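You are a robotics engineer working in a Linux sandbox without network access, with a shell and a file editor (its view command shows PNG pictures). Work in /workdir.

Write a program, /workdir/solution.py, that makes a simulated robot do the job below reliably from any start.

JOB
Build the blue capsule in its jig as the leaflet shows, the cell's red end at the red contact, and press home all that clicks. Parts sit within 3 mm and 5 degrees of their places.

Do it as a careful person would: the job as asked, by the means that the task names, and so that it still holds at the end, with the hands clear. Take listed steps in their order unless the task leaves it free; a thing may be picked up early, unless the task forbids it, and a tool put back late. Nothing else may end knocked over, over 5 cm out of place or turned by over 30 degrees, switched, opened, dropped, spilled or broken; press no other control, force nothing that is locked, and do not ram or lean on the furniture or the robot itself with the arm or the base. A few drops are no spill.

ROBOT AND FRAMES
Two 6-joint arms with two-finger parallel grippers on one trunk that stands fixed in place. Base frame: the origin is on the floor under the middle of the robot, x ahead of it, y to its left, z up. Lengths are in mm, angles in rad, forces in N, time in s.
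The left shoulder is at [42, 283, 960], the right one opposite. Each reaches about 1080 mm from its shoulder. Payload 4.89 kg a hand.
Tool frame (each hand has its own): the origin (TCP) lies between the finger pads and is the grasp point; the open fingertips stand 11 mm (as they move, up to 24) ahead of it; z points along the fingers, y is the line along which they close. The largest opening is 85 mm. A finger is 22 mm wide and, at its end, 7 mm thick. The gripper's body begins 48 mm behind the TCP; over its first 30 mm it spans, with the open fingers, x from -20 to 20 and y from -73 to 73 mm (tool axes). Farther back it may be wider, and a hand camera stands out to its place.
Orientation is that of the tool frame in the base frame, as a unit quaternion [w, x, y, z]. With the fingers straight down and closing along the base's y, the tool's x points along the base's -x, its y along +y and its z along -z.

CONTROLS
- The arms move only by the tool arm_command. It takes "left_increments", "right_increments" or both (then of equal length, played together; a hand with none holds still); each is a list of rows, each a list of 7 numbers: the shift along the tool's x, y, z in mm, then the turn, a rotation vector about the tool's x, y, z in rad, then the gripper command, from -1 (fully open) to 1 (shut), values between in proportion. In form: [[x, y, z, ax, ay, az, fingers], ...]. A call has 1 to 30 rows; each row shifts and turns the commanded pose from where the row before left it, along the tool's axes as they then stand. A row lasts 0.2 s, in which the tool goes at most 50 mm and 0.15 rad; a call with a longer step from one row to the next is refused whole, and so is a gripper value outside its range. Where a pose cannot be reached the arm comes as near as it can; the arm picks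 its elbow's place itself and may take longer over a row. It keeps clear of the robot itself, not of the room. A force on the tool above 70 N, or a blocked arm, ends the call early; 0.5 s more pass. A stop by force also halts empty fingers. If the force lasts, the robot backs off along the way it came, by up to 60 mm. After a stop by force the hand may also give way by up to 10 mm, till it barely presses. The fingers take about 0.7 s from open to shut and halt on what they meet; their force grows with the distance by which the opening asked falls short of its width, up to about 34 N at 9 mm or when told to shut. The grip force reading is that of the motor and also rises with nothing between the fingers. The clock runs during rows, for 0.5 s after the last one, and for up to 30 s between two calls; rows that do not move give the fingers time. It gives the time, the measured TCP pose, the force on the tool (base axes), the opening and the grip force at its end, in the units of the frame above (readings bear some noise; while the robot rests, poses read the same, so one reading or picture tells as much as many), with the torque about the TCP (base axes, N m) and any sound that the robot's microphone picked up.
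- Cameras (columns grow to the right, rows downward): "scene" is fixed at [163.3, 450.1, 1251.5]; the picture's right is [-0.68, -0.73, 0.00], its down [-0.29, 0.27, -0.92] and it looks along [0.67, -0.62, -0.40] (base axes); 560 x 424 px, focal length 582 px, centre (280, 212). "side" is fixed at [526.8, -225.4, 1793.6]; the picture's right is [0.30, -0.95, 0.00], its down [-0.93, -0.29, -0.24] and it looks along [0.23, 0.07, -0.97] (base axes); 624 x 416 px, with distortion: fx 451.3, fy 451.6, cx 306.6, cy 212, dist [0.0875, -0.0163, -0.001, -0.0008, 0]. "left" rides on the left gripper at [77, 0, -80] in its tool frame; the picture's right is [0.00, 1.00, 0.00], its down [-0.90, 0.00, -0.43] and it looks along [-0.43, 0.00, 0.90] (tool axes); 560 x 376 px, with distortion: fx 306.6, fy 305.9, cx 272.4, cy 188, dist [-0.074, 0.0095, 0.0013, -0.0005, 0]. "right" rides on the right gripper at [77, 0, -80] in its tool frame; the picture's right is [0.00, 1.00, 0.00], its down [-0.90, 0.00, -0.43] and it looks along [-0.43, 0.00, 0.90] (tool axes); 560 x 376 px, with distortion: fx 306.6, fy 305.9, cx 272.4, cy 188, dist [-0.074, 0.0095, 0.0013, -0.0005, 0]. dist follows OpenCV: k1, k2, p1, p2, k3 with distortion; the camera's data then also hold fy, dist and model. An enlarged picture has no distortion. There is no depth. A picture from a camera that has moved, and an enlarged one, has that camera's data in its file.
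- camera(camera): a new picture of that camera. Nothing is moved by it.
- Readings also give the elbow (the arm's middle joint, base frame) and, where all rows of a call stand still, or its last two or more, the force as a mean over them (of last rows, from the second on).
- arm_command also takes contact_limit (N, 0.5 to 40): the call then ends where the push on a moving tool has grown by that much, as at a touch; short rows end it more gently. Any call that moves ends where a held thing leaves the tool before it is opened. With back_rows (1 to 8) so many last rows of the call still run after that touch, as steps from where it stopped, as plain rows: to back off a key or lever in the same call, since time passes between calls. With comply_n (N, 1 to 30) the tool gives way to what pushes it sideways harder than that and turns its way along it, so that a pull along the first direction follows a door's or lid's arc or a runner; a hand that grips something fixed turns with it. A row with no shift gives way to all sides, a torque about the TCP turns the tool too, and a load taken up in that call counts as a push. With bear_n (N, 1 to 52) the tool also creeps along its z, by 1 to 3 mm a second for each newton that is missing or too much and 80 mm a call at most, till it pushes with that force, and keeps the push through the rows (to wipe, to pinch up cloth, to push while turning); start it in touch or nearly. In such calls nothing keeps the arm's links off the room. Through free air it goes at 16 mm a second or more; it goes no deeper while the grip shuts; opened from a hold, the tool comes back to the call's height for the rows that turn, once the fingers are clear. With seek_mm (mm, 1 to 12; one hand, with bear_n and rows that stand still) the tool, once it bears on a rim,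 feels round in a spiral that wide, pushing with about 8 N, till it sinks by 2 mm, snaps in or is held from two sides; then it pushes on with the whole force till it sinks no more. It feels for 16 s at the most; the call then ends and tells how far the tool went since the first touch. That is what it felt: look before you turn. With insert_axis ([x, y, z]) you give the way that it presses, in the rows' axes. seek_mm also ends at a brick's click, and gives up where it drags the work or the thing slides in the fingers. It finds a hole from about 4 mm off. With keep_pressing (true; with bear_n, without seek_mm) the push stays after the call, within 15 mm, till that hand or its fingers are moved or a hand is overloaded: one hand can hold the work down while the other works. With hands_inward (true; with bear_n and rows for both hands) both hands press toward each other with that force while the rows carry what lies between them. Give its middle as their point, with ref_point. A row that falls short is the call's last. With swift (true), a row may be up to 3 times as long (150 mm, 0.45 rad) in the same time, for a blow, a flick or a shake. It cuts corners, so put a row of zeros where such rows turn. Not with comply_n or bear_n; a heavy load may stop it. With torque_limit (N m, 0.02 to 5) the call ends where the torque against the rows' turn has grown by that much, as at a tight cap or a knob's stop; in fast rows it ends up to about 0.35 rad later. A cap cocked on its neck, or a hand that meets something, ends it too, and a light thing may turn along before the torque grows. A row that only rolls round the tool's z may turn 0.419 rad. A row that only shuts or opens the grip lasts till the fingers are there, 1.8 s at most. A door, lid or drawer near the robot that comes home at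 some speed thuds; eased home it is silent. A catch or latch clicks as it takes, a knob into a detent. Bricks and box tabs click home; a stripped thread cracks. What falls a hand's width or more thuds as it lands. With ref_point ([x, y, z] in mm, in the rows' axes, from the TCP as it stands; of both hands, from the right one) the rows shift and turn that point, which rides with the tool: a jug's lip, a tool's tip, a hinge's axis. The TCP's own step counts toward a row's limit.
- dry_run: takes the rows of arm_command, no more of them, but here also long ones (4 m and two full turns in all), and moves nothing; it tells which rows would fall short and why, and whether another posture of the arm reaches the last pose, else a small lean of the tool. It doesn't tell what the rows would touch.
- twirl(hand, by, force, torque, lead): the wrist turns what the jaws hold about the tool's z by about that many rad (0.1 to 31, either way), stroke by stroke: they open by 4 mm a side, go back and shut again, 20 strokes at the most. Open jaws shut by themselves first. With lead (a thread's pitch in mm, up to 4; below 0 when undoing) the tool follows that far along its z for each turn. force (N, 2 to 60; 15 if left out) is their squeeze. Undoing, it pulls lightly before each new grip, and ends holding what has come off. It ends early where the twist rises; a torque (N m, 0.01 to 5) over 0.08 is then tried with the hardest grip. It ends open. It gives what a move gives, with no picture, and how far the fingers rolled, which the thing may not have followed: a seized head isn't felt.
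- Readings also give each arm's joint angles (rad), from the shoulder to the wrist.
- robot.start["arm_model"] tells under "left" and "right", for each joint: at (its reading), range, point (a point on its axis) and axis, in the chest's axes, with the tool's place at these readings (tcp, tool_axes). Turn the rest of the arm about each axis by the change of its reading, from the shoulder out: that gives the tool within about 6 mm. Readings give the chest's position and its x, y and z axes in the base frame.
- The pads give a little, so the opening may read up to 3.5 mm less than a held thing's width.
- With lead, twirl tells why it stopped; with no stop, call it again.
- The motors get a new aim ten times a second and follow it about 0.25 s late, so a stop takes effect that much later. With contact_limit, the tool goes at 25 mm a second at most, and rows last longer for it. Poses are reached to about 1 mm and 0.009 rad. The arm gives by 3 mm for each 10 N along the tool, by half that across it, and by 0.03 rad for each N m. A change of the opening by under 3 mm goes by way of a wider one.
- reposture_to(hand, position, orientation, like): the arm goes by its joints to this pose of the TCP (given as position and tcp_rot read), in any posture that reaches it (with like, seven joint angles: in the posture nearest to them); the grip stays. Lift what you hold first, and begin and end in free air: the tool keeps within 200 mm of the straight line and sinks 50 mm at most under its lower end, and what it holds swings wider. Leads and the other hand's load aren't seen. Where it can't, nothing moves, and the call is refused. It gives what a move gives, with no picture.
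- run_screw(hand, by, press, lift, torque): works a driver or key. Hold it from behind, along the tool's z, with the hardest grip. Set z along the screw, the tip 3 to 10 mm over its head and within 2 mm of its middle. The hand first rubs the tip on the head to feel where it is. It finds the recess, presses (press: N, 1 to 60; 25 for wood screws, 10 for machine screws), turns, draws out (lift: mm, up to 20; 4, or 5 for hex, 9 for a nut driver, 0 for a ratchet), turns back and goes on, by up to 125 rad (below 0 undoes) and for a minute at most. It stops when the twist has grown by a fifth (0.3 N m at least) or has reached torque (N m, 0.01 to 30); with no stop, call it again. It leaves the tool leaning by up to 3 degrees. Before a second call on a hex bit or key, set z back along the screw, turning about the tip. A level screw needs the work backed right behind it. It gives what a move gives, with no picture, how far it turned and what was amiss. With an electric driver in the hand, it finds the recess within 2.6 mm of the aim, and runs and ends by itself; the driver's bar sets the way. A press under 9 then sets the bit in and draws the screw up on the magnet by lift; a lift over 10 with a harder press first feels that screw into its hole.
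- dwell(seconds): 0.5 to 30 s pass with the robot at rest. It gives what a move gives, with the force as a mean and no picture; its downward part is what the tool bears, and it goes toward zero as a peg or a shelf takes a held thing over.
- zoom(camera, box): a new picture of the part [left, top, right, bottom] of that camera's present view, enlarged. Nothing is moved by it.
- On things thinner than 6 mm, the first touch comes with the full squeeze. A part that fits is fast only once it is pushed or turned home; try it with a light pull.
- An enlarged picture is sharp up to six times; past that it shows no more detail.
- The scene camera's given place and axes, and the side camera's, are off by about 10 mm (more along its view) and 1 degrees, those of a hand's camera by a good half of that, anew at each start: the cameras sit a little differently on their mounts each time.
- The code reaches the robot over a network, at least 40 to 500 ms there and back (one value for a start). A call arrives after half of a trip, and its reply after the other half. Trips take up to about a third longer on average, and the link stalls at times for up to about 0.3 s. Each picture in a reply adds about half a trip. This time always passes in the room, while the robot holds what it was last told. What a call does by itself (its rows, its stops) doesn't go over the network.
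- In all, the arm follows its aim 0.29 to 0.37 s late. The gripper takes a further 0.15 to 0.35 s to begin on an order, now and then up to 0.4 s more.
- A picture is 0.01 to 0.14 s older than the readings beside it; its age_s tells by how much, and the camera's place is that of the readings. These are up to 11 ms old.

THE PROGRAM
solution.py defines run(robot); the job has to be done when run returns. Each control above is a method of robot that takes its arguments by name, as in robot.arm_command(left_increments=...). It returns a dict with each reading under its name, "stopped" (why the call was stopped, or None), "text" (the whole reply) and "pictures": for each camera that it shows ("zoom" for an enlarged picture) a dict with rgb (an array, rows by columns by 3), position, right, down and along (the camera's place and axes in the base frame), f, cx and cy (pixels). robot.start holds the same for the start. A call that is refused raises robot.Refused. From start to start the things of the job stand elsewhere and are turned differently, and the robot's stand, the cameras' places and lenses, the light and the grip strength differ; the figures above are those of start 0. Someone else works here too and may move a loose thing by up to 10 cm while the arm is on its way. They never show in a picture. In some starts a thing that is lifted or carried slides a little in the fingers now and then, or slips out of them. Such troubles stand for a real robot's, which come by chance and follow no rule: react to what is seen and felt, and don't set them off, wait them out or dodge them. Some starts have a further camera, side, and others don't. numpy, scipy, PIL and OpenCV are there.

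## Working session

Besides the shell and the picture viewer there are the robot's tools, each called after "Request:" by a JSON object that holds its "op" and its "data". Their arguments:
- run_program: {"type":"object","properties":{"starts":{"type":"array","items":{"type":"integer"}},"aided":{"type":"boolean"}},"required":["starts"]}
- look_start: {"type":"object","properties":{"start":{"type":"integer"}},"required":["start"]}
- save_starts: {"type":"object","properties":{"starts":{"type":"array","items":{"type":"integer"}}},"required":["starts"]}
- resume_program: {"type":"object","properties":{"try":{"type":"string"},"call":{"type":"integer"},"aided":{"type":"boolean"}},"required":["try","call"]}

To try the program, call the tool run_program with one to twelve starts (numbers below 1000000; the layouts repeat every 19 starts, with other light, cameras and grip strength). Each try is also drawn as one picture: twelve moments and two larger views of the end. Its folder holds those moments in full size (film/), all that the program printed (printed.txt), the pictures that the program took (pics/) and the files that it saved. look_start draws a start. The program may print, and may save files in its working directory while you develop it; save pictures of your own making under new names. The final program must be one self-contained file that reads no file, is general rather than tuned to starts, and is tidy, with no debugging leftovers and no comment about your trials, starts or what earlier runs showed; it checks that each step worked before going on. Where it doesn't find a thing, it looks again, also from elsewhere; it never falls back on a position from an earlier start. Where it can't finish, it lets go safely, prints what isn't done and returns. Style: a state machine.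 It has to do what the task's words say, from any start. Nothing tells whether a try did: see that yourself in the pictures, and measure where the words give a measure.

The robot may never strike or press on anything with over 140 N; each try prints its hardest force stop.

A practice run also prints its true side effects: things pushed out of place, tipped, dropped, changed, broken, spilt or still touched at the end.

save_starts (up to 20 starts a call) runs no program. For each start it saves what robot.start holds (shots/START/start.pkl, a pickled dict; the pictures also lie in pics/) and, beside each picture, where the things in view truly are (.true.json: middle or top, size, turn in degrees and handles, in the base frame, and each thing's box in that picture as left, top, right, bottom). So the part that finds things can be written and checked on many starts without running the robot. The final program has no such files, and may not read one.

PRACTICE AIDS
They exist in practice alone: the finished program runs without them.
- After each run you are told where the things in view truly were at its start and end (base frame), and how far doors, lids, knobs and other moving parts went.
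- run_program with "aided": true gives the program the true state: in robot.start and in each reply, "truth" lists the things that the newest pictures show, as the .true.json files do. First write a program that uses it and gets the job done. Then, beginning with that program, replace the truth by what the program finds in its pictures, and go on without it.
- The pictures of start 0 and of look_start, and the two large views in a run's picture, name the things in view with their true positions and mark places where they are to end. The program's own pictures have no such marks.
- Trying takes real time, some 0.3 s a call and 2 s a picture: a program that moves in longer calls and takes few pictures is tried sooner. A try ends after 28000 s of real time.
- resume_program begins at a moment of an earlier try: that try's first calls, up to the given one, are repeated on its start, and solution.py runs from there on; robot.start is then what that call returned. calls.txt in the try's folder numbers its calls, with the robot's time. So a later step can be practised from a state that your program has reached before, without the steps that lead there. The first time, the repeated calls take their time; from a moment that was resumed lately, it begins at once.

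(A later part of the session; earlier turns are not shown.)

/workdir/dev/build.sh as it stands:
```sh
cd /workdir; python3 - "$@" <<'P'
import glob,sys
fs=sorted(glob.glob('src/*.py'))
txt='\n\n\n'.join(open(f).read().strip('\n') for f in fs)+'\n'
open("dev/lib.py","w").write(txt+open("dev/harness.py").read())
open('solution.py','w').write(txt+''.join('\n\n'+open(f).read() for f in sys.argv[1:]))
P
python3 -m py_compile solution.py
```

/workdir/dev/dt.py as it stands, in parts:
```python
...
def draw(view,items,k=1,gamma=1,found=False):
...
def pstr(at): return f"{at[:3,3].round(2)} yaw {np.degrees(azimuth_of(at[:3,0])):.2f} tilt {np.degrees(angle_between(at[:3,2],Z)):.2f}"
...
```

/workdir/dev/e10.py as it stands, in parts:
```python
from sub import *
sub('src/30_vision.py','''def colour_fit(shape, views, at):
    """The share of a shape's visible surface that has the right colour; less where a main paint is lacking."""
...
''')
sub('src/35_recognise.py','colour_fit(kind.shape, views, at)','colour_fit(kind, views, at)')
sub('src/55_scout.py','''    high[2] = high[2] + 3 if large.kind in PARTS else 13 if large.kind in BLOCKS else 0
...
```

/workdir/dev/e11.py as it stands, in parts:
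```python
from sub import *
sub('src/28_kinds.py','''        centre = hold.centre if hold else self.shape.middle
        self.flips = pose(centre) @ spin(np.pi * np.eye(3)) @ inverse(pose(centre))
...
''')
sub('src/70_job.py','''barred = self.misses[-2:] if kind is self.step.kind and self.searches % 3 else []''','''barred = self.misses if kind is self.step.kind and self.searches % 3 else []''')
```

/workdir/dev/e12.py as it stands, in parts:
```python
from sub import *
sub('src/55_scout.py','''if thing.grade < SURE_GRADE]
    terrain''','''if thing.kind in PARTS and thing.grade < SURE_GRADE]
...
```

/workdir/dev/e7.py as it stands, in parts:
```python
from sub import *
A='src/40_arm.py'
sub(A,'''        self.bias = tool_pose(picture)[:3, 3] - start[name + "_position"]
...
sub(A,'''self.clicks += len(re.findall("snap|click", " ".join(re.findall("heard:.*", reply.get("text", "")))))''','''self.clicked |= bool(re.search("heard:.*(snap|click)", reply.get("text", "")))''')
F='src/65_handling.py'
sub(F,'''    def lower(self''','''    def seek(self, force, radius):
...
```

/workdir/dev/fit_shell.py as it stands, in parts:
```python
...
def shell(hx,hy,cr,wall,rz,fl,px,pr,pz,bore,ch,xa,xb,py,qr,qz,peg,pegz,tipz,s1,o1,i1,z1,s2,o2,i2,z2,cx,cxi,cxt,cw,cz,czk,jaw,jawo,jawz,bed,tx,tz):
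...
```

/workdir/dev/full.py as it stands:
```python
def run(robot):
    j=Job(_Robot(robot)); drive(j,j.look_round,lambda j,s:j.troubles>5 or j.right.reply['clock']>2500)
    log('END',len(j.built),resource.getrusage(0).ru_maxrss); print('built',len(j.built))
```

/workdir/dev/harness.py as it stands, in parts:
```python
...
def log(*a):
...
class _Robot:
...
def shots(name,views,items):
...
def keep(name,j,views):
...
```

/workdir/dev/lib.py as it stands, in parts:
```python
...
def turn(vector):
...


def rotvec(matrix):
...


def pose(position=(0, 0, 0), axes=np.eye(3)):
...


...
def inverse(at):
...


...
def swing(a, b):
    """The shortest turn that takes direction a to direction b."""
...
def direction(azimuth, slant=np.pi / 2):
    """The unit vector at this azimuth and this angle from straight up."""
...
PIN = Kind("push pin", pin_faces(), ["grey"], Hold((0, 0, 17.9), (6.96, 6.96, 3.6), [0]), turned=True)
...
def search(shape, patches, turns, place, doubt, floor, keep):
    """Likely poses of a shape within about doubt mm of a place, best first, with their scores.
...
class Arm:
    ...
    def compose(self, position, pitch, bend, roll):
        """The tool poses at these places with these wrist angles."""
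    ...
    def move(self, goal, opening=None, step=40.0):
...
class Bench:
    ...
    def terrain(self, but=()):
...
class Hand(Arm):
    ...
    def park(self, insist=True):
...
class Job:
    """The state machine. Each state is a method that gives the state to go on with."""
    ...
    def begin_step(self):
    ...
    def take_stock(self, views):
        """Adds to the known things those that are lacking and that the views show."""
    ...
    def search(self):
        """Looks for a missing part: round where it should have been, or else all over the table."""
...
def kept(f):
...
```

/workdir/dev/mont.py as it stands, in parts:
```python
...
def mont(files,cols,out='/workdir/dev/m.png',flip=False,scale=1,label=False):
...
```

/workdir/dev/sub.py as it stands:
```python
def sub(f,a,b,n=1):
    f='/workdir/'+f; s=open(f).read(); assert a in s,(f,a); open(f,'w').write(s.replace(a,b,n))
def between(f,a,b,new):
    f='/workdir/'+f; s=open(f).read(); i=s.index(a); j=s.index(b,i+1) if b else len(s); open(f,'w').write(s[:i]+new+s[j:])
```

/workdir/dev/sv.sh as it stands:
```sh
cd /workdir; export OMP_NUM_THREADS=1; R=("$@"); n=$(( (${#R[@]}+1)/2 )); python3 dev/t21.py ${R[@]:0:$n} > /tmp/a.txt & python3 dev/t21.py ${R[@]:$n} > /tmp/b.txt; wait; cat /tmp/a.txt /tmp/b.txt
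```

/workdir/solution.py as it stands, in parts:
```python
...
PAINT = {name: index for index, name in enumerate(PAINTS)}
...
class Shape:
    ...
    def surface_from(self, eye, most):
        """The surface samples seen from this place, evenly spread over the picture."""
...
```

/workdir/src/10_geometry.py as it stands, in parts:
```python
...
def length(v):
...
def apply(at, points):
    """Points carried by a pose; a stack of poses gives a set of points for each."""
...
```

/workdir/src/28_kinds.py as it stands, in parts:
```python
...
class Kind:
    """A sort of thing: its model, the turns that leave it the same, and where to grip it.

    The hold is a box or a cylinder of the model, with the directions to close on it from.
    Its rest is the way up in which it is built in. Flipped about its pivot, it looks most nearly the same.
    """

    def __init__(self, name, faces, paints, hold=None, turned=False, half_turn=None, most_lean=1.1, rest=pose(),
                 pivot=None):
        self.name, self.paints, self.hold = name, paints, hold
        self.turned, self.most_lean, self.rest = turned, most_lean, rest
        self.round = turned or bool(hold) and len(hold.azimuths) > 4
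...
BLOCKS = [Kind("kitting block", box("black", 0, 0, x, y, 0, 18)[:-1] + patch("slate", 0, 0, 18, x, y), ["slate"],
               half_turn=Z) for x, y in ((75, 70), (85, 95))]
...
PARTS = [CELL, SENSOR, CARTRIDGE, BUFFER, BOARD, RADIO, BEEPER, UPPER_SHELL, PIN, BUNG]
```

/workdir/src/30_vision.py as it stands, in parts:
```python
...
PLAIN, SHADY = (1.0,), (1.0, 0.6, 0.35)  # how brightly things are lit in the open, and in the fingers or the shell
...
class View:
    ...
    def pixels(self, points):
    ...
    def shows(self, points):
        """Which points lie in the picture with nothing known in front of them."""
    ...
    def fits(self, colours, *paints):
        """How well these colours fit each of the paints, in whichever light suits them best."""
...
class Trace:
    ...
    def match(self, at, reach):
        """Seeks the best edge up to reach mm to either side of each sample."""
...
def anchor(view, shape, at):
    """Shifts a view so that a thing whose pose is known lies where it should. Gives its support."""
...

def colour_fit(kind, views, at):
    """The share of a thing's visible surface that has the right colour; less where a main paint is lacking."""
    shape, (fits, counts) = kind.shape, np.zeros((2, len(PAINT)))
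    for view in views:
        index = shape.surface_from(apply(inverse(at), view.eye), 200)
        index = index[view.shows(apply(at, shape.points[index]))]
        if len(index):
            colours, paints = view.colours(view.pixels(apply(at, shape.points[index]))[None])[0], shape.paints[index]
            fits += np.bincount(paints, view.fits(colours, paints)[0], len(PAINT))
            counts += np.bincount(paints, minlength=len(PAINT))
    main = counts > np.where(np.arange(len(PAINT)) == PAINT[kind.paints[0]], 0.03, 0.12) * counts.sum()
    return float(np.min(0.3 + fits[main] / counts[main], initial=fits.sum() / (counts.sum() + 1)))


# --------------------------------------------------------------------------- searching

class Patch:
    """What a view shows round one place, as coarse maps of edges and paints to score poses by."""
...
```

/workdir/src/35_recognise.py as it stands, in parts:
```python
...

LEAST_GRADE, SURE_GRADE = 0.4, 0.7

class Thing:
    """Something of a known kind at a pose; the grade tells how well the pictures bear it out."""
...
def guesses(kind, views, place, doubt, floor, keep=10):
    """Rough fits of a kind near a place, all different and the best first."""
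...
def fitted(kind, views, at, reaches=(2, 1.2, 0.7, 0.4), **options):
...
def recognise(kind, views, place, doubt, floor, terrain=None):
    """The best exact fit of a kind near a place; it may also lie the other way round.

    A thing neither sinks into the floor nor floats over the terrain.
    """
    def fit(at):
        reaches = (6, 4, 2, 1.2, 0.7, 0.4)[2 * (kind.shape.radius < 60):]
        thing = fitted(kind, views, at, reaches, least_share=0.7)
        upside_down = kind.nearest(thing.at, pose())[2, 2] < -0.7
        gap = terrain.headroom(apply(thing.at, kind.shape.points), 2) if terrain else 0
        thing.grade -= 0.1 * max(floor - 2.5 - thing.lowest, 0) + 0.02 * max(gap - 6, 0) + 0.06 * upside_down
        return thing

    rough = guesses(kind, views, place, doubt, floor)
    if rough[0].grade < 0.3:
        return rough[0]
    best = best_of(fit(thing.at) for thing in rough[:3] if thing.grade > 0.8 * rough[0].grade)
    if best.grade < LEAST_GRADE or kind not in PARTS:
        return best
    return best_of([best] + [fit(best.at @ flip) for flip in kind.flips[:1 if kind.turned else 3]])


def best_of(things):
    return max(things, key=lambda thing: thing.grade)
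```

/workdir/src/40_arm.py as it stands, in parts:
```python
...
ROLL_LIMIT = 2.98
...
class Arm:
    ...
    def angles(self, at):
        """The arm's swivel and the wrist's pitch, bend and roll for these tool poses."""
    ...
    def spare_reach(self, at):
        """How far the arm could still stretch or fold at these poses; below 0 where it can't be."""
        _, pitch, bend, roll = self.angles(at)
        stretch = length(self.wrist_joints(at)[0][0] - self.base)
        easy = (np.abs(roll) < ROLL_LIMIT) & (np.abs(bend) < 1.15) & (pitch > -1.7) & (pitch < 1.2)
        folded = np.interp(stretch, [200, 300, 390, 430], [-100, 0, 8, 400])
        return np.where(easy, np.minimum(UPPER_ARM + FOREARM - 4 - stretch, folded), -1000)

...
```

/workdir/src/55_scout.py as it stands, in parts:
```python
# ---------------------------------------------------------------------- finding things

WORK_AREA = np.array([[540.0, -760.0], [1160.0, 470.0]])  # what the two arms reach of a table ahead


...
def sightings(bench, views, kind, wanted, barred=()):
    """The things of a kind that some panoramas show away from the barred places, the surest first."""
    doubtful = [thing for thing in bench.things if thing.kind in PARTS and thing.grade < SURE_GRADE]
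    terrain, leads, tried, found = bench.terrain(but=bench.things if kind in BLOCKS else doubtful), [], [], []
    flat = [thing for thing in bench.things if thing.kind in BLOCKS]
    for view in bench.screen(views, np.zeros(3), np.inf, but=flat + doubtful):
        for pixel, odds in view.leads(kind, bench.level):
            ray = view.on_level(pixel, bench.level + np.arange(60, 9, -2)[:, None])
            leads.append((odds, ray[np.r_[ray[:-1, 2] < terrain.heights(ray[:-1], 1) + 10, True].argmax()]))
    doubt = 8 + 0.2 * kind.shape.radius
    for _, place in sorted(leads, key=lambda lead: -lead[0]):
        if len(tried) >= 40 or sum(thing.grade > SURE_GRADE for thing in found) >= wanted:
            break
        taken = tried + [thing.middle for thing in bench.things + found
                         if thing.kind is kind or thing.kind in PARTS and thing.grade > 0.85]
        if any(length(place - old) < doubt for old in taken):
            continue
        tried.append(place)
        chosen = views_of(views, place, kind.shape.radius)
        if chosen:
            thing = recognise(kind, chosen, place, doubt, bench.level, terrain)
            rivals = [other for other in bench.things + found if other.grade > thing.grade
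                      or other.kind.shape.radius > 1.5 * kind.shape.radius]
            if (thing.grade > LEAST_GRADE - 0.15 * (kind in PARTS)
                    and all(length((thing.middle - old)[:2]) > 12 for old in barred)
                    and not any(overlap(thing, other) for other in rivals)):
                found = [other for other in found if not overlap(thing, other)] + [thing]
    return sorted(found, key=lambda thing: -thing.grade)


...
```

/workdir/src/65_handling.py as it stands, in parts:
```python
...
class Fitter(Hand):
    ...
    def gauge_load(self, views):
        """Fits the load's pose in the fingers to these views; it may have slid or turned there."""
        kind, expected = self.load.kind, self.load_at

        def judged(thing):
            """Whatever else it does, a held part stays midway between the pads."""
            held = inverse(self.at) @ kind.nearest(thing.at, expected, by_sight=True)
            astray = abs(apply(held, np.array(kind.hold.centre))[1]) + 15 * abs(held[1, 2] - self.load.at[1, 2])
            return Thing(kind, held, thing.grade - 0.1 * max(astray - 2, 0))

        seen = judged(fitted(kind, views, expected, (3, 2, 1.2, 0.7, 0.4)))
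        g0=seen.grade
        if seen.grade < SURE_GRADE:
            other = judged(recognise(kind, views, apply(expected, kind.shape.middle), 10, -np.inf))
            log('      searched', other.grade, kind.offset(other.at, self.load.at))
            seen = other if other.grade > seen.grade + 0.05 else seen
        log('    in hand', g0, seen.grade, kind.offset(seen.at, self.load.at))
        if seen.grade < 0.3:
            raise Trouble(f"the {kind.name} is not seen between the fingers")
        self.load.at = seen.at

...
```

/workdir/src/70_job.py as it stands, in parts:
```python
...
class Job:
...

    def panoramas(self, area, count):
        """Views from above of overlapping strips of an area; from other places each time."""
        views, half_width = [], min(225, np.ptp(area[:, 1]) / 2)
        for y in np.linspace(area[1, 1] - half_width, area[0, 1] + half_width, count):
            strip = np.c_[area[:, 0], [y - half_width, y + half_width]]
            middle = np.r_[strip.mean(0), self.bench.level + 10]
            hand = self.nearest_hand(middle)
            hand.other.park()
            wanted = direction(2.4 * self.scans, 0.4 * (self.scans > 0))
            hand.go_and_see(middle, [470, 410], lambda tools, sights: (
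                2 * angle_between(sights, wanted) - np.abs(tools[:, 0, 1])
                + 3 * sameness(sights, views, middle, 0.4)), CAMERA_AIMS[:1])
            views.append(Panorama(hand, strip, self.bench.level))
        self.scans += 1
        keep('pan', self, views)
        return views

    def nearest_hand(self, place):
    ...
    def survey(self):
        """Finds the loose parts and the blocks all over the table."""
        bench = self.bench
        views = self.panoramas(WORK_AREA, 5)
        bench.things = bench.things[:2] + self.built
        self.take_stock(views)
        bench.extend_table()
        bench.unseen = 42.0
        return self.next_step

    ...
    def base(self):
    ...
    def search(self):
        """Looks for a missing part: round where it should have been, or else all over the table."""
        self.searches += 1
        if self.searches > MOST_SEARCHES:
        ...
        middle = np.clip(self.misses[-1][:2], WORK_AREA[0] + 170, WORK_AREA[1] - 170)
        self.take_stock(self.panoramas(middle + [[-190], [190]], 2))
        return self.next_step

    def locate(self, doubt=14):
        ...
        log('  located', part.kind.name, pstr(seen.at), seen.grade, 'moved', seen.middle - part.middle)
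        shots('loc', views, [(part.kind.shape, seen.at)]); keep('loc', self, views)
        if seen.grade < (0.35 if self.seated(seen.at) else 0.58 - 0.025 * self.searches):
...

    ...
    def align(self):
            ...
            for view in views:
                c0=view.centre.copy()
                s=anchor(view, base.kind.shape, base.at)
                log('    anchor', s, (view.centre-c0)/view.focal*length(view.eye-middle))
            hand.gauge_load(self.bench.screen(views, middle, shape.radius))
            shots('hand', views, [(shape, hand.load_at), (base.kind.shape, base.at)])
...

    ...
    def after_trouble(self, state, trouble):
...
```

```bash
cd /workdir && cat $(ls -d runs/* | tail -1)/map.txt
```

```text
right 450 1050 sw 1.07 [  15. -182. 1342.] right hand would fall short: row 22, 23, 24, 25, 26, 27 (row 22: the arm would meet the robot's body; short by 5.0 mm and 0.017 rad; no clear posture 
right 550 1050 sw 1.16 [  19. -129. 1304.] right hand would fall short: row 25, 26, 27 (row 25: the arm would meet the robot's body; short by 16.0 mm and 0.017 rad; no clear posture reaches the
right 620 1000 sw 1.10 [  65.  -70. 1247.] right hand would fall short: row 23, 24, 25, 26, 27 (row 23: the arm would meet the other arm; short by 5.0 mm and 0.0 rad; no clear posture reaches t
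right 690 1000 sw 1.10 [  82.  -37. 1199.] right hand would fall short: row 23, 24, 25, 26, 27 (row 23: the arm would meet the other arm; short by 17.0 mm and 0.017 rad; no clear posture reache
right 750 1000 sw 1.10 [  96.   -8. 1143.] right hand would fall short: row 23, 24, 25, 26, 27 (row 23: the arm would meet the other arm; short by 18.0 mm and 0.017 rad; no clear posture reache
right 800 1000 sw 1.10 [ 109.   17. 1064.] right hand would fall short: row 23, 24, 25, 26, 27 (row 23: the arm would meet the other arm; short by 16.0 mm and 0.017 rad; no clear posture reache
right 620 1150 sw 1.07 [  48. -121. 1299.] right hand would fall short: row 22, 23, 24, 25, 26, 27 (row 22: the arm would meet the other arm; short by 18.0 mm and 0.017 rad; no clear posture re
right 690 1150 sw 1.07 [  74.  -74. 1251.] right hand would fall short: row 22, 23, 24, 25, 26, 27 (row 22: the arm would meet the other arm; short by 21.0 mm and 0.035 rad; no clear posture re
right 770 1150 sw 1.13 [  81.  -13. 1156.] right hand would fall short: row 24, 25, 26, 27 (row 24: the arm would meet the other arm; short by 19.0 mm and 0.017 rad; no clear posture reaches th
right 690 1300 sw 1.07 [  68.  -84. 1262.] right hand would fall short: row 22, 23, 24, 25, 26, 27 (row 22: the arm would meet the other arm; short by 15.0 mm and 0.017 rad; no clear posture re
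right 690 900 sw 1.10 [  96.   -9. 1145.] right hand would fall short: row 23, 24, 25, 26, 27 (row 23: the arm would meet the other arm; short by 4.0 mm and 0.0 rad; no clear posture reaches t
left 450 1050 sw 1.07 [  15. -182. 1342.] left hand would fall short: row 22, 23, 24, 25, 26, 27 (row 22: the arm would meet the robot's body; short by 6.0 mm and 0.017 rad; no clear posture r
left 550 1050 sw 1.16 [  19. -129. 1304.] left hand would fall short: row 25, 26, 27 (row 25: the arm would meet the robot's body; short by 16.0 mm and 0.017 rad; no clear posture reaches the 
left 620 1000 sw 1.10 [  65.  -70. 1247.] left hand would fall short: row 23, 24, 25, 26, 27 (row 23: the arm would meet the other arm; short by 5.0 mm and 0.0 rad; no clear posture reaches th
left 690 1000 sw 1.10 [  82.  -37. 1199.] left hand would fall short: row 23, 24, 25, 26, 27 (row 23: the arm would meet the other arm; short by 18.0 mm and 0.017 rad; no clear posture reaches
left 750 1000 sw 1.10 [  96.   -8. 1143.] left hand would fall short: row 23, 24, 25, 26, 27 (row 23: the arm would meet the other arm; short by 18.0 mm and 0.017 rad; no clear posture reaches
left 800 1000 sw 1.10 [ 109.   17. 1064.] left hand would fall short: row 23, 24, 25, 26, 27 (row 23: the arm would meet the other arm; short by 17.0 mm and 0.017 rad; no clear posture reaches
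left 620 1150 sw 1.07 [  48. -121. 1299.] left hand would fall short: row 22, 23, 24, 25, 26, 27 (row 22: the arm would meet the other arm; short by 19.0 mm and 0.035 rad; no clear posture rea
left 690 1150 sw 1.07 [  74.  -74. 1251.] left hand would fall short: row 22, 23, 24, 25, 26, 27 (row 22: the arm would meet the other arm; short by 23.0 mm and 0.035 rad; no clear posture rea
left 770 1150 sw 1.13 [  81.  -13. 1156.] left hand would fall short: row 24, 25, 26, 27 (row 24: the arm would meet the other arm; short by 23.0 mm and 0.035 rad; no clear posture reaches the
left 690 1300 sw 1.07 [  68.  -84. 1262.] left hand would fall short: row 22, 23, 24, 25, 26, 27 (row 22: the arm would meet the other arm; short by 17.0 mm and 0.017 rad; no clear posture rea
left 690 900 sw 1.10 [  96.   -9. 1145.] left hand would fall short: row 23, 24, 25, 26, 27 (row 23: the arm would meet the other arm; short by 4.0 mm and 0.0 rad; no clear posture reaches th
```

```bash
cd /workdir && cat > dev/x5.py <<'E'
def run(robot):
    j=Job(_Robot(robot)); out=open('map.txt','w')
    h=j.left
    h.park(); h.other.park()
    h.other.move(h.other.compose(np.array([300,-800,1050.])*h.other.mirror,*np.zeros(3)))
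    for r,z in ((690,1000),(470,1080)):
      for pitch in (-1.2,-.6,0,.5,1.):
        for sg in (-1,1):
          line=''
          for roll in np.linspace(-2.9,2.9,11):
            P=[]; B=sg*np.arange(0,1.21,.05)
            for b in B:
                w=h.base+(X*r+(z-960)*Z)*h.mirror
                along=turn(pitch*Y)@turn(b*X)@-Z
                p=w+(127*Y+100*direction(0,np.pi/2+pitch)+242*along)*h.mirror
                P.append(h.compose(p,*np.array([pitch,b,roll])))
            a=h.aim; rows=[]
            for g in [h.compose(P[0][:3,3],*np.array([pitch/2,0,roll/2]))]+P: s=inverse(a)@g; rows.append([*map(float,s[:3,3]),*map(float,rotvec(s[:3,:3])),-1]); a=g
            t=robot.dry_run(**{h.name+'_increments':rows})['text']
            m=re.search(r'rows? (\d+)',t)
            line+=' %5.2f%s'%(B[max(int(m.group(1))-2,0)],'b' if 'body' in t else '?') if m else '   -   '
          print(r,pitch,sg,line,file=out,flush=True)
E
bash dev/build.sh dev/harness.py dev/x5.py
```

```text
(no output)
```

Request:
{"op": "run_program", "data": {"starts": [0], "aided": true}}

```text
start 0: the program ran to its end; ended at 36 s after 223 calls; force stops 0; side effects: none; picture: runs/031_start0/film.png
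truly, at the start (base frame, mm): rubber buffer middle [615.0, -27.0, 758.0], turned 18.0 degrees; rubber buffer middle [715.0, 38.0, 751.0], turned -3.0 degrees; brass sensor middle [852.0, 198.0, 775.0], turned 17.0 degrees; drying cartridge middle [649.0, 29.0, 758.0], turned 145.0 degrees; logger board middle [913.0, -192.0, 747.0], turned -29.0 degrees; green cell middle [799.0, 17.0, 749.0], turned -173.0 degrees; radio module middle [713.0, -78.0, 748.0], turned -85.0 degrees; beeper module middle [645.0, -265.0, 748.0], turned 18.0 degrees; upper shell middle [969.0, -460.0, 753.0], turned -49.0 degrees; push pin middle [922.0, -129.0, 751.0], turned 17.0 degrees; push pin middle [629.0, -323.0, 751.0], turned 170.0 degrees; rubber bung middle [823.0, -457.0, 747.0], turned -17.0 degrees; kitting block middle [784.0, 145.0, 749.0], turned -93.0 degrees; kitting block middle [738.0, -390.0, 749.0], turned -90.0 degrees; lower shell middle [808.0, -145.0, 771.0], turned -90.0 degrees
truly, at the end (base frame, mm): rubber buffer middle [615.0, -27.0, 758.0], turned 18.0 degrees; rubber buffer middle [715.0, 38.0, 751.0], turned -3.0 degrees; brass sensor middle [852.0, 198.0, 775.0], turned 17.0 degrees; drying cartridge middle [649.0, 29.0, 758.0], turned 145.0 degrees; logger board middle [913.0, -192.0, 747.0], turned -29.0 degrees; green cell middle [799.0, 17.0, 749.0], turned -173.0 degrees; radio module middle [713.0, -78.0, 748.0], turned -85.0 degrees; beeper module middle [645.0, -265.0, 748.0], turned 18.0 degrees; upper shell middle [969.0, -460.0, 753.0], turned -49.0 degrees; push pin middle [922.0, -129.0, 751.0], turned 17.0 degrees; push pin middle [629.0, -323.0, 751.0], turned 170.0 degrees; rubber bung middle [823.0, -457.0, 747.0], turned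 -17.0 degrees
```

```bash
cd /workdir && cat $(ls -d runs/* | tail -1)/map.txt
```

```text
690 -1.2 -1    -    -1.05b -1.05b   -      -      -    -1.20b -1.05b -1.20b   -      -   
690 -1.2 1    -      -      -      -      -      -      -      -      -      -      -   
690 -0.6 -1    -    -1.00b -1.05b   -      -      -    -1.05b -1.00b -1.15b   -      -   
690 -0.6 1    -      -      -      -      -      -      -      -      -      -      -   
690 0 -1    -    -1.00b -1.05b   -      -      -    -1.05b -1.00b -1.15b   -      -   
690 0 1    -      -      -      -      -      -      -      -      -      -      -   
690 0.5 -1    -    -1.05b -1.10b   -      -      -    -1.05b -1.05b -1.20b   -      -   
690 0.5 1    -      -      -      -      -      -      -      -      -      -      -   
690 1.0 -1    -    -1.10b -1.10b   -      -      -    -1.10b -1.10b   -      -      -   
690 1.0 1    -      -      -      -      -      -      -      -      -      -      -   
470 -1.2 -1    -    -1.10b -1.10b   -      -      -    -1.20b -1.10b -1.20b   -      -   
470 -1.2 1    -      -      -      -      -      -      -      -      -      -      -   
470 -0.6 -1    -    -1.00b -1.05b   -      -      -    -1.10b -1.00b -1.15b   -      -   
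470 -0.6 1    -      -      -      -      -      -      -      -      -      -      -   
470 0 -1    -    -1.00b -1.05b   -      -      -    -1.05b -1.00b -1.15b   -      -   
470 0 1    -      -      -      -      -      -      -      -      -      -      -   
470 0.5 -1    -    -1.05b -1.05b   -      -      -    -1.05b -1.05b -1.20b   -      -   
470 0.5 1    -      -      -      -      -      -      -      -      -      -      -   
470 1.0 -1    -    -1.05b -1.10b   -      -      -    -1.10b -1.05b -1.20b   -      -   
470 1.0 1    -      -      -      -      -      -      -      -      -      -      -   
```

```bash
cd /workdir/dev && cat > e13.py <<'E'
from sub import *
sub('src/40_arm.py','''        _, pitch, bend, roll = self.angles(at)
        stretch''','''        swivel, pitch, bend, roll = self.angles(at)
        stretch''')
sub('src/40_arm.py','''        easy = (np.abs(roll) < ROLL_LIMIT) & (np.abs(bend) < 1.15) & (pitch > -1.7) & (pitch < 1.2)
''','''        easy = ((swivel < 1) & (pitch > -1.7) & (pitch < 1.2) & (bend > -0.9) & (bend < 1.15)
                & (np.abs(roll) < ROLL_LIMIT))
''')
between('src/30_vision.py','def colour_fit','\n\n\n# ------','''def colour_fit(kind, views, at):
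    """The share of a thing's visible surface that has the right colour.

    In the open it is less where the telltale paint is lacking. In shade, paints take on the hues around them.
    """
    shape, (fits, counts) = kind.shape, np.zeros((2, len(PAINT)))
    for view in views:
        index = shape.surface_from(apply(inverse(at), view.eye), 200)
        index = index[view.shows(apply(at, shape.points[index]))]
        if len(index):
            colours, paints = view.colours(view.pixels(apply(at, shape.points[index]))[None])[0], shape.paints[index]
            fits += np.bincount(paints, view.fits(colours, paints)[0], len(PAINT))
            counts += np.bincount(paints, minlength=len(PAINT))
    share, telltale = fits.sum() / (counts.sum() + 1), PAINT[kind.paints[0]]
    if any(view.lights == SHADY for view in views):
        return np.sqrt(share)
    return min(share, 0.3 + fits[telltale] / counts[telltale]) if counts[telltale] > 0.03 * counts.sum() else share / 2''')
sub('src/28_kinds.py','''    The hold is a box''','''    The first of its paints is the telltale one.
    The hold is a box''')
between('src/35_recognise.py','    rough = guesses(','\n\n\ndef best_of','''    rough = guesses(kind, views, place, doubt, floor)
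    if rough[0].grade < 0.3:
        return Thing(kind, rough[0].at, 0.0)
    rough = [thing for thing in rough if thing.grade > 0.8 * rough[0].grade]
    best = best_of(fit(thing.at) for thing in rough[:3])
    if best.grade < 0.55 < rough[0].grade:
        best = best_of([best] + [fit(thing.at) for thing in rough[3:]])
    if best.grade < LEAST_GRADE or kind not in PARTS:
        return best
    return best_of([best] + [fit(best.at @ flip) for flip in kind.flips[:1 if kind.turned else 3]])''')
sub('src/35_recognise.py','LEAST_GRADE, SURE_GRADE = 0.4, 0.7','LEAST_GRADE, SURE_GRADE = 0.25, 0.7')
sub('src/55_scout.py','LEAST_GRADE - 0.15 * (kind in PARTS)','LEAST_GRADE + 0.15 * (kind in BLOCKS)')
between('src/70_job.py','    def panoramas(','            hand = self.nearest_hand(middle)','''    def panoramas(self, area, lanes):
        """Views from above of overlapping strips of an area, one along each lane; from other places each time."""
        views = []
        for y in lanes:
            strip = np.c_[area[:, 0], np.clip([y - 225, y + 225], *area[:, 1])]
            middle = np.r_[strip.mean(0), self.bench.level + 10]
''')
sub('src/70_job.py','self.panoramas(WORK_AREA, 5)','self.panoramas(WORK_AREA, np.linspace(WORK_AREA[1, 1] - 100, WORK_AREA[0, 1] + 100, 6))')
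sub('src/70_job.py','self.panoramas(middle + [[-190], [190]], 2)','self.panoramas(middle + [[-190], [190]], middle[[1, 1]])')
sub('src/70_job.py','''                c0=view.centre.copy()
                s=anchor(view, base.kind.shape, base.at)
                log('    anchor', s, (view.centre-c0)/view.focal*length(view.eye-middle))
''','''                anchor(view, base.kind.shape, base.at)
''')
sub('src/65_handling.py','        g0=seen.grade\n','')
sub('src/65_handling.py',"log('    in hand', g0, ","log('    in hand', ")
sub('src/70_job.py',"shots('loc', views, [(part.kind.shape, seen.at)]); keep('loc', self, views)","shots('loc', views, [(part.kind.shape, seen.at)]); keep('loc', self, views)")
open('/workdir/src/70_job.py','a').write('''

def run(robot):
    job = Job(robot)
    state = job.look_round
    while state:
        try:
            state = state()
        except (Trouble, robot.Refused) as trouble:
            state = job.after_trouble(state, trouble)
''')
E
python3 e13.py; cd ..; cat > dev/final.sh <<'E'
cd /workdir; python3 - <<'P'
import glob,re
txt='\n\n\n'.join(open(f).read().strip('\n') for f in sorted(glob.glob('src/*.py')))+'\n'
txt=''.join(l for l in txt.splitlines(True) if not re.match(r'\s*(log|shots|keep)\(',l))
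assert not re.search(r'(?<![\w.])(log|shots|keep)\(',txt)
open('solution.py','w').write(txt); print(len(txt.splitlines()),'lines; longest',max(map(len,txt.splitlines())))
P
python3 -m py_compile solution.py
E
bash dev/final.sh; bash dev/build.sh dev/harness.py dev/full.py; bash dev/sv.sh runs/023_* runs/029_*; sed -n 1,30p src/10_geometry.py
```

```text
2329 lines; longest 123
115 11s  senso 0.53 cartr 0.44 board 0.69(10mm) | false: []
116 9s  | false: []
118 12s  cartr 0.55 MISS kitting block [738.0, -390.0, 749.0] radio 0.55 | false: [('kitting block', [743.0, -394.0, 769.0], 0.65)]
119 12s  cartr 0.55 | false: [('kitting block', [911.0, 76.0, 748.0], 0.79)]
120 9s  cartr 0.45 pin 0.88(6mm) | false: []
121 10s  cartr 0.50 | false: []
123 11s  cartr 0.25(5mm) | false: []
124 10s  senso 0.77(7mm) cartr 0.30 | false: []
125 9s  senso 0.62(6mm) | false: []
126 9s  cartr 0.44 radio 0.56 | false: []
128 13s  cartr 0.51 radio 0.57 | false: []
131 11s  cartr 0.51 radio 0.57 | false: []
133 13s  senso 0.40 cartr 0.56 | false: []
135 7s  | false: []
136 15s  senso 0.41 cartr 0.49 block 0.77(7mm) radio 0.53 | false: []
139 9s  cartr 0.51 pin 0.70(13mm) radio 0.58 | false: []
141 11s  cartr 0.28 radio 0.39(13mm) buffe 0.82(4mm) | false: [('kitting block', [873.0, 156.0, 748.0], 0.94), ('kitting block', [791.0, -340.0, 749.0], 0.95)]
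143 13s  senso 0.78(6mm) cartr 0.41 radio 0.60 | false: []
144 12s  senso 0.62(5mm) | false: []
146 14s  MISS push pin [800.0, -263.0, 750.0] | false: [('push pin', [820.0, -384.0, 759.0], 0.35)]
148 10s  | false: [('kitting block', [787.0, 21.0, 749.0], 0.77)]
149 14s  cartr 0.33 MISS kitting block [792.0, -500.0, 749.0] radio 0.54 | false: []
150 10s  cartr 0.51 pin 0.81(5mm) radio 0.59 | false: []
151 12s  cartr 0.52 pin 0.74(5mm) | false: []
"""Builds the blue capsule in its jig, step by step as the leaflet shows.

Every thing is known by a small solid model, which is fitted to the edges and colours in
the pictures of the hand cameras. Lengths are in mm, poses are 4 x 4 matrices.
"""
import collections
import functools
import itertools
import re

import cv2
import numpy as np
from scipy import ndimage
from scipy.spatial import cKDTree
from scipy.spatial.transform import Rotation

# ---------------------------------------------------------------------------- geometry

X, Y, Z = np.eye(3)


def unit(v):
    v = np.asarray(v, float)
    return v / np.maximum(np.linalg.norm(v, axis=-1, keepdims=True), 1e-9)


def length(v):
    return np.linalg.norm(v, axis=-1)
```

```bash
cd /workdir && grep -h stock runs/029_start149/log.txt | cut -c1-140 | head -5; cat > dev/t25.py <<'E'
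from dt import *
lib.log=lambda *a: None
rec=lib.recognise; ims=[]
for s,K,p in (('029_start149',BLOCKS[0],[792,-500,749]),('029_start146',PIN,[800,-263,750]),('023_start118',BLOCKS[0],[738,-390,749])):
    def r(kind,views,place,doubt,floor,terrain=None):
        t=rec(kind,views,place,doubt,floor,terrain)
        if kind is K and length(place-p)<K.shape.radius+20:
            print(s,len(views),place.round(),pstr(t.at),t.grade,colour_fit(kind,views,t.at),[round(float(g.grade),2) for g in guesses(kind,views,place,doubt,floor)[:4]])
            for v in views:
                k=50/kind.shape.radius; q=((v.pixels(np.array(p,float))+.5)*k).astype(int); ims.append(cv2.getRectSubPix(draw(v,[(kind.shape,t.at)],k),(270,270),tuple(map(float,q))))
        return t
    lib.recognise=r
    j,vs=kept(sorted(glob.glob(f'runs/{s}/k*_pan.pkl'))[0]); b=j.bench; b.things=b.things[:2]; j.shell.grade=1.; j.done=[None]*12; j.begin_step()
    j.take_stock(vs)
mont(ims[:15],5,scale=.8)
E
OMP_NUM_THREADS=1 python3 dev/t25.py
```

```text
[89]   stock kitting block [889.  20. 750.] 0.97; upper shell [ 987. -636.  752.] 0.99; logger board [ 867. -435.  763.] 0.71; cell [ 795. -
[171]   stock kitting block [889.  20. 750.] 0.97; upper shell [ 987. -636.  752.] 0.99; logger board [ 867. -435.  763.] 0.71; rubber buffe
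[218]   stock kitting block [888.  19. 750.] 0.98; kitting block [ 794. -499.  751.] 0.71; upper shell [ 987. -635.  752.] 0.99; logger boar
[238]   stock kitting block [888.  19. 750.] 0.98; kitting block [ 794. -499.  751.] 0.71; upper shell [ 987. -635.  752.] 0.99; logger boar
[287]   stock kitting block [889.  20. 750.] 0.96; kitting block [ 793. -499.  751.] 0.78; upper shell [ 988. -635.  752.] 0.97; logger boar
029_start149 2 [ 803. -496.  751.] [ 793.07 -499.99  739.48] yaw 92.05 tilt 2.71 0.3752116683107141 0.9064896195571186 [0.55, 0.53, 0.5]
023_start118 1 [ 769. -338.  750.] [ 743.71 -393.73  759.63] yaw 89.69 tilt 6.20 0.6455702940170589 0.9588426131250068 [0.72, 0.7, 0.68, 0.61]
```

View /workdir/dev/m.png

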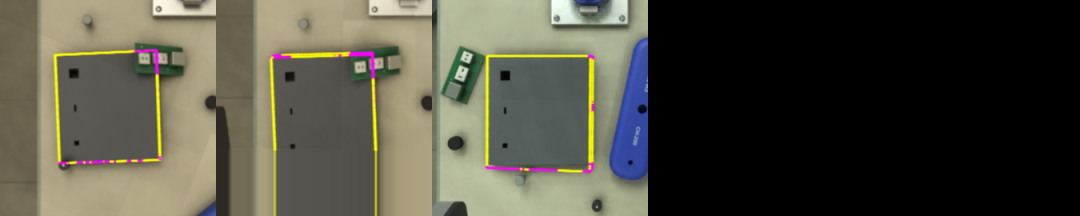

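```bash
cd /workdir/dev && cat > e14.py <<'E'
from sub import *
sub('src/35_recognise.py','''        thing = fitted(kind, views, at, reaches, least_share=0.7)
''','''        if kind in BLOCKS:
            at = pose([*at[:2, 3], floor], swing(at[:3, 2], Z) @ at[:3, :3])
            return fitted(kind, views, at, reaches, least_share=0.7, loose=(20, 20, 0.3, 0.001, 0.001, 1))
        thing = fitted(kind, views, at, reaches, least_share=0.7)
''')
sub('src/35_recognise.py','''    A thing neither sinks into the floor nor floats over the terrain.''','''    A thing neither sinks into the floor nor floats over the terrain, and a block stands flat.''')
E
python3 e14.py; cd ..; bash dev/build.sh dev/harness.py dev/full.py; bash dev/sv.sh runs/023_start1{18,31} runs/029_start1{36,49}; rm -rf runs/020_*/pics runs/023_*/pics runs/02[4-8]_*/pics; df -h . | tail -1
```

```text
118 14s  cartr 0.55 radio 0.55 | false: []
131 12s  cartr 0.51 block 0.56 radio 0.57 | false: []
136 16s  senso 0.41 cartr 0.49 block 0.58 radio 0.53 | false: []
149 12s  cartr 0.33 block 0.57 radio 0.54 | false: []
/dev/vda        252G   24G   58G  30% /
```

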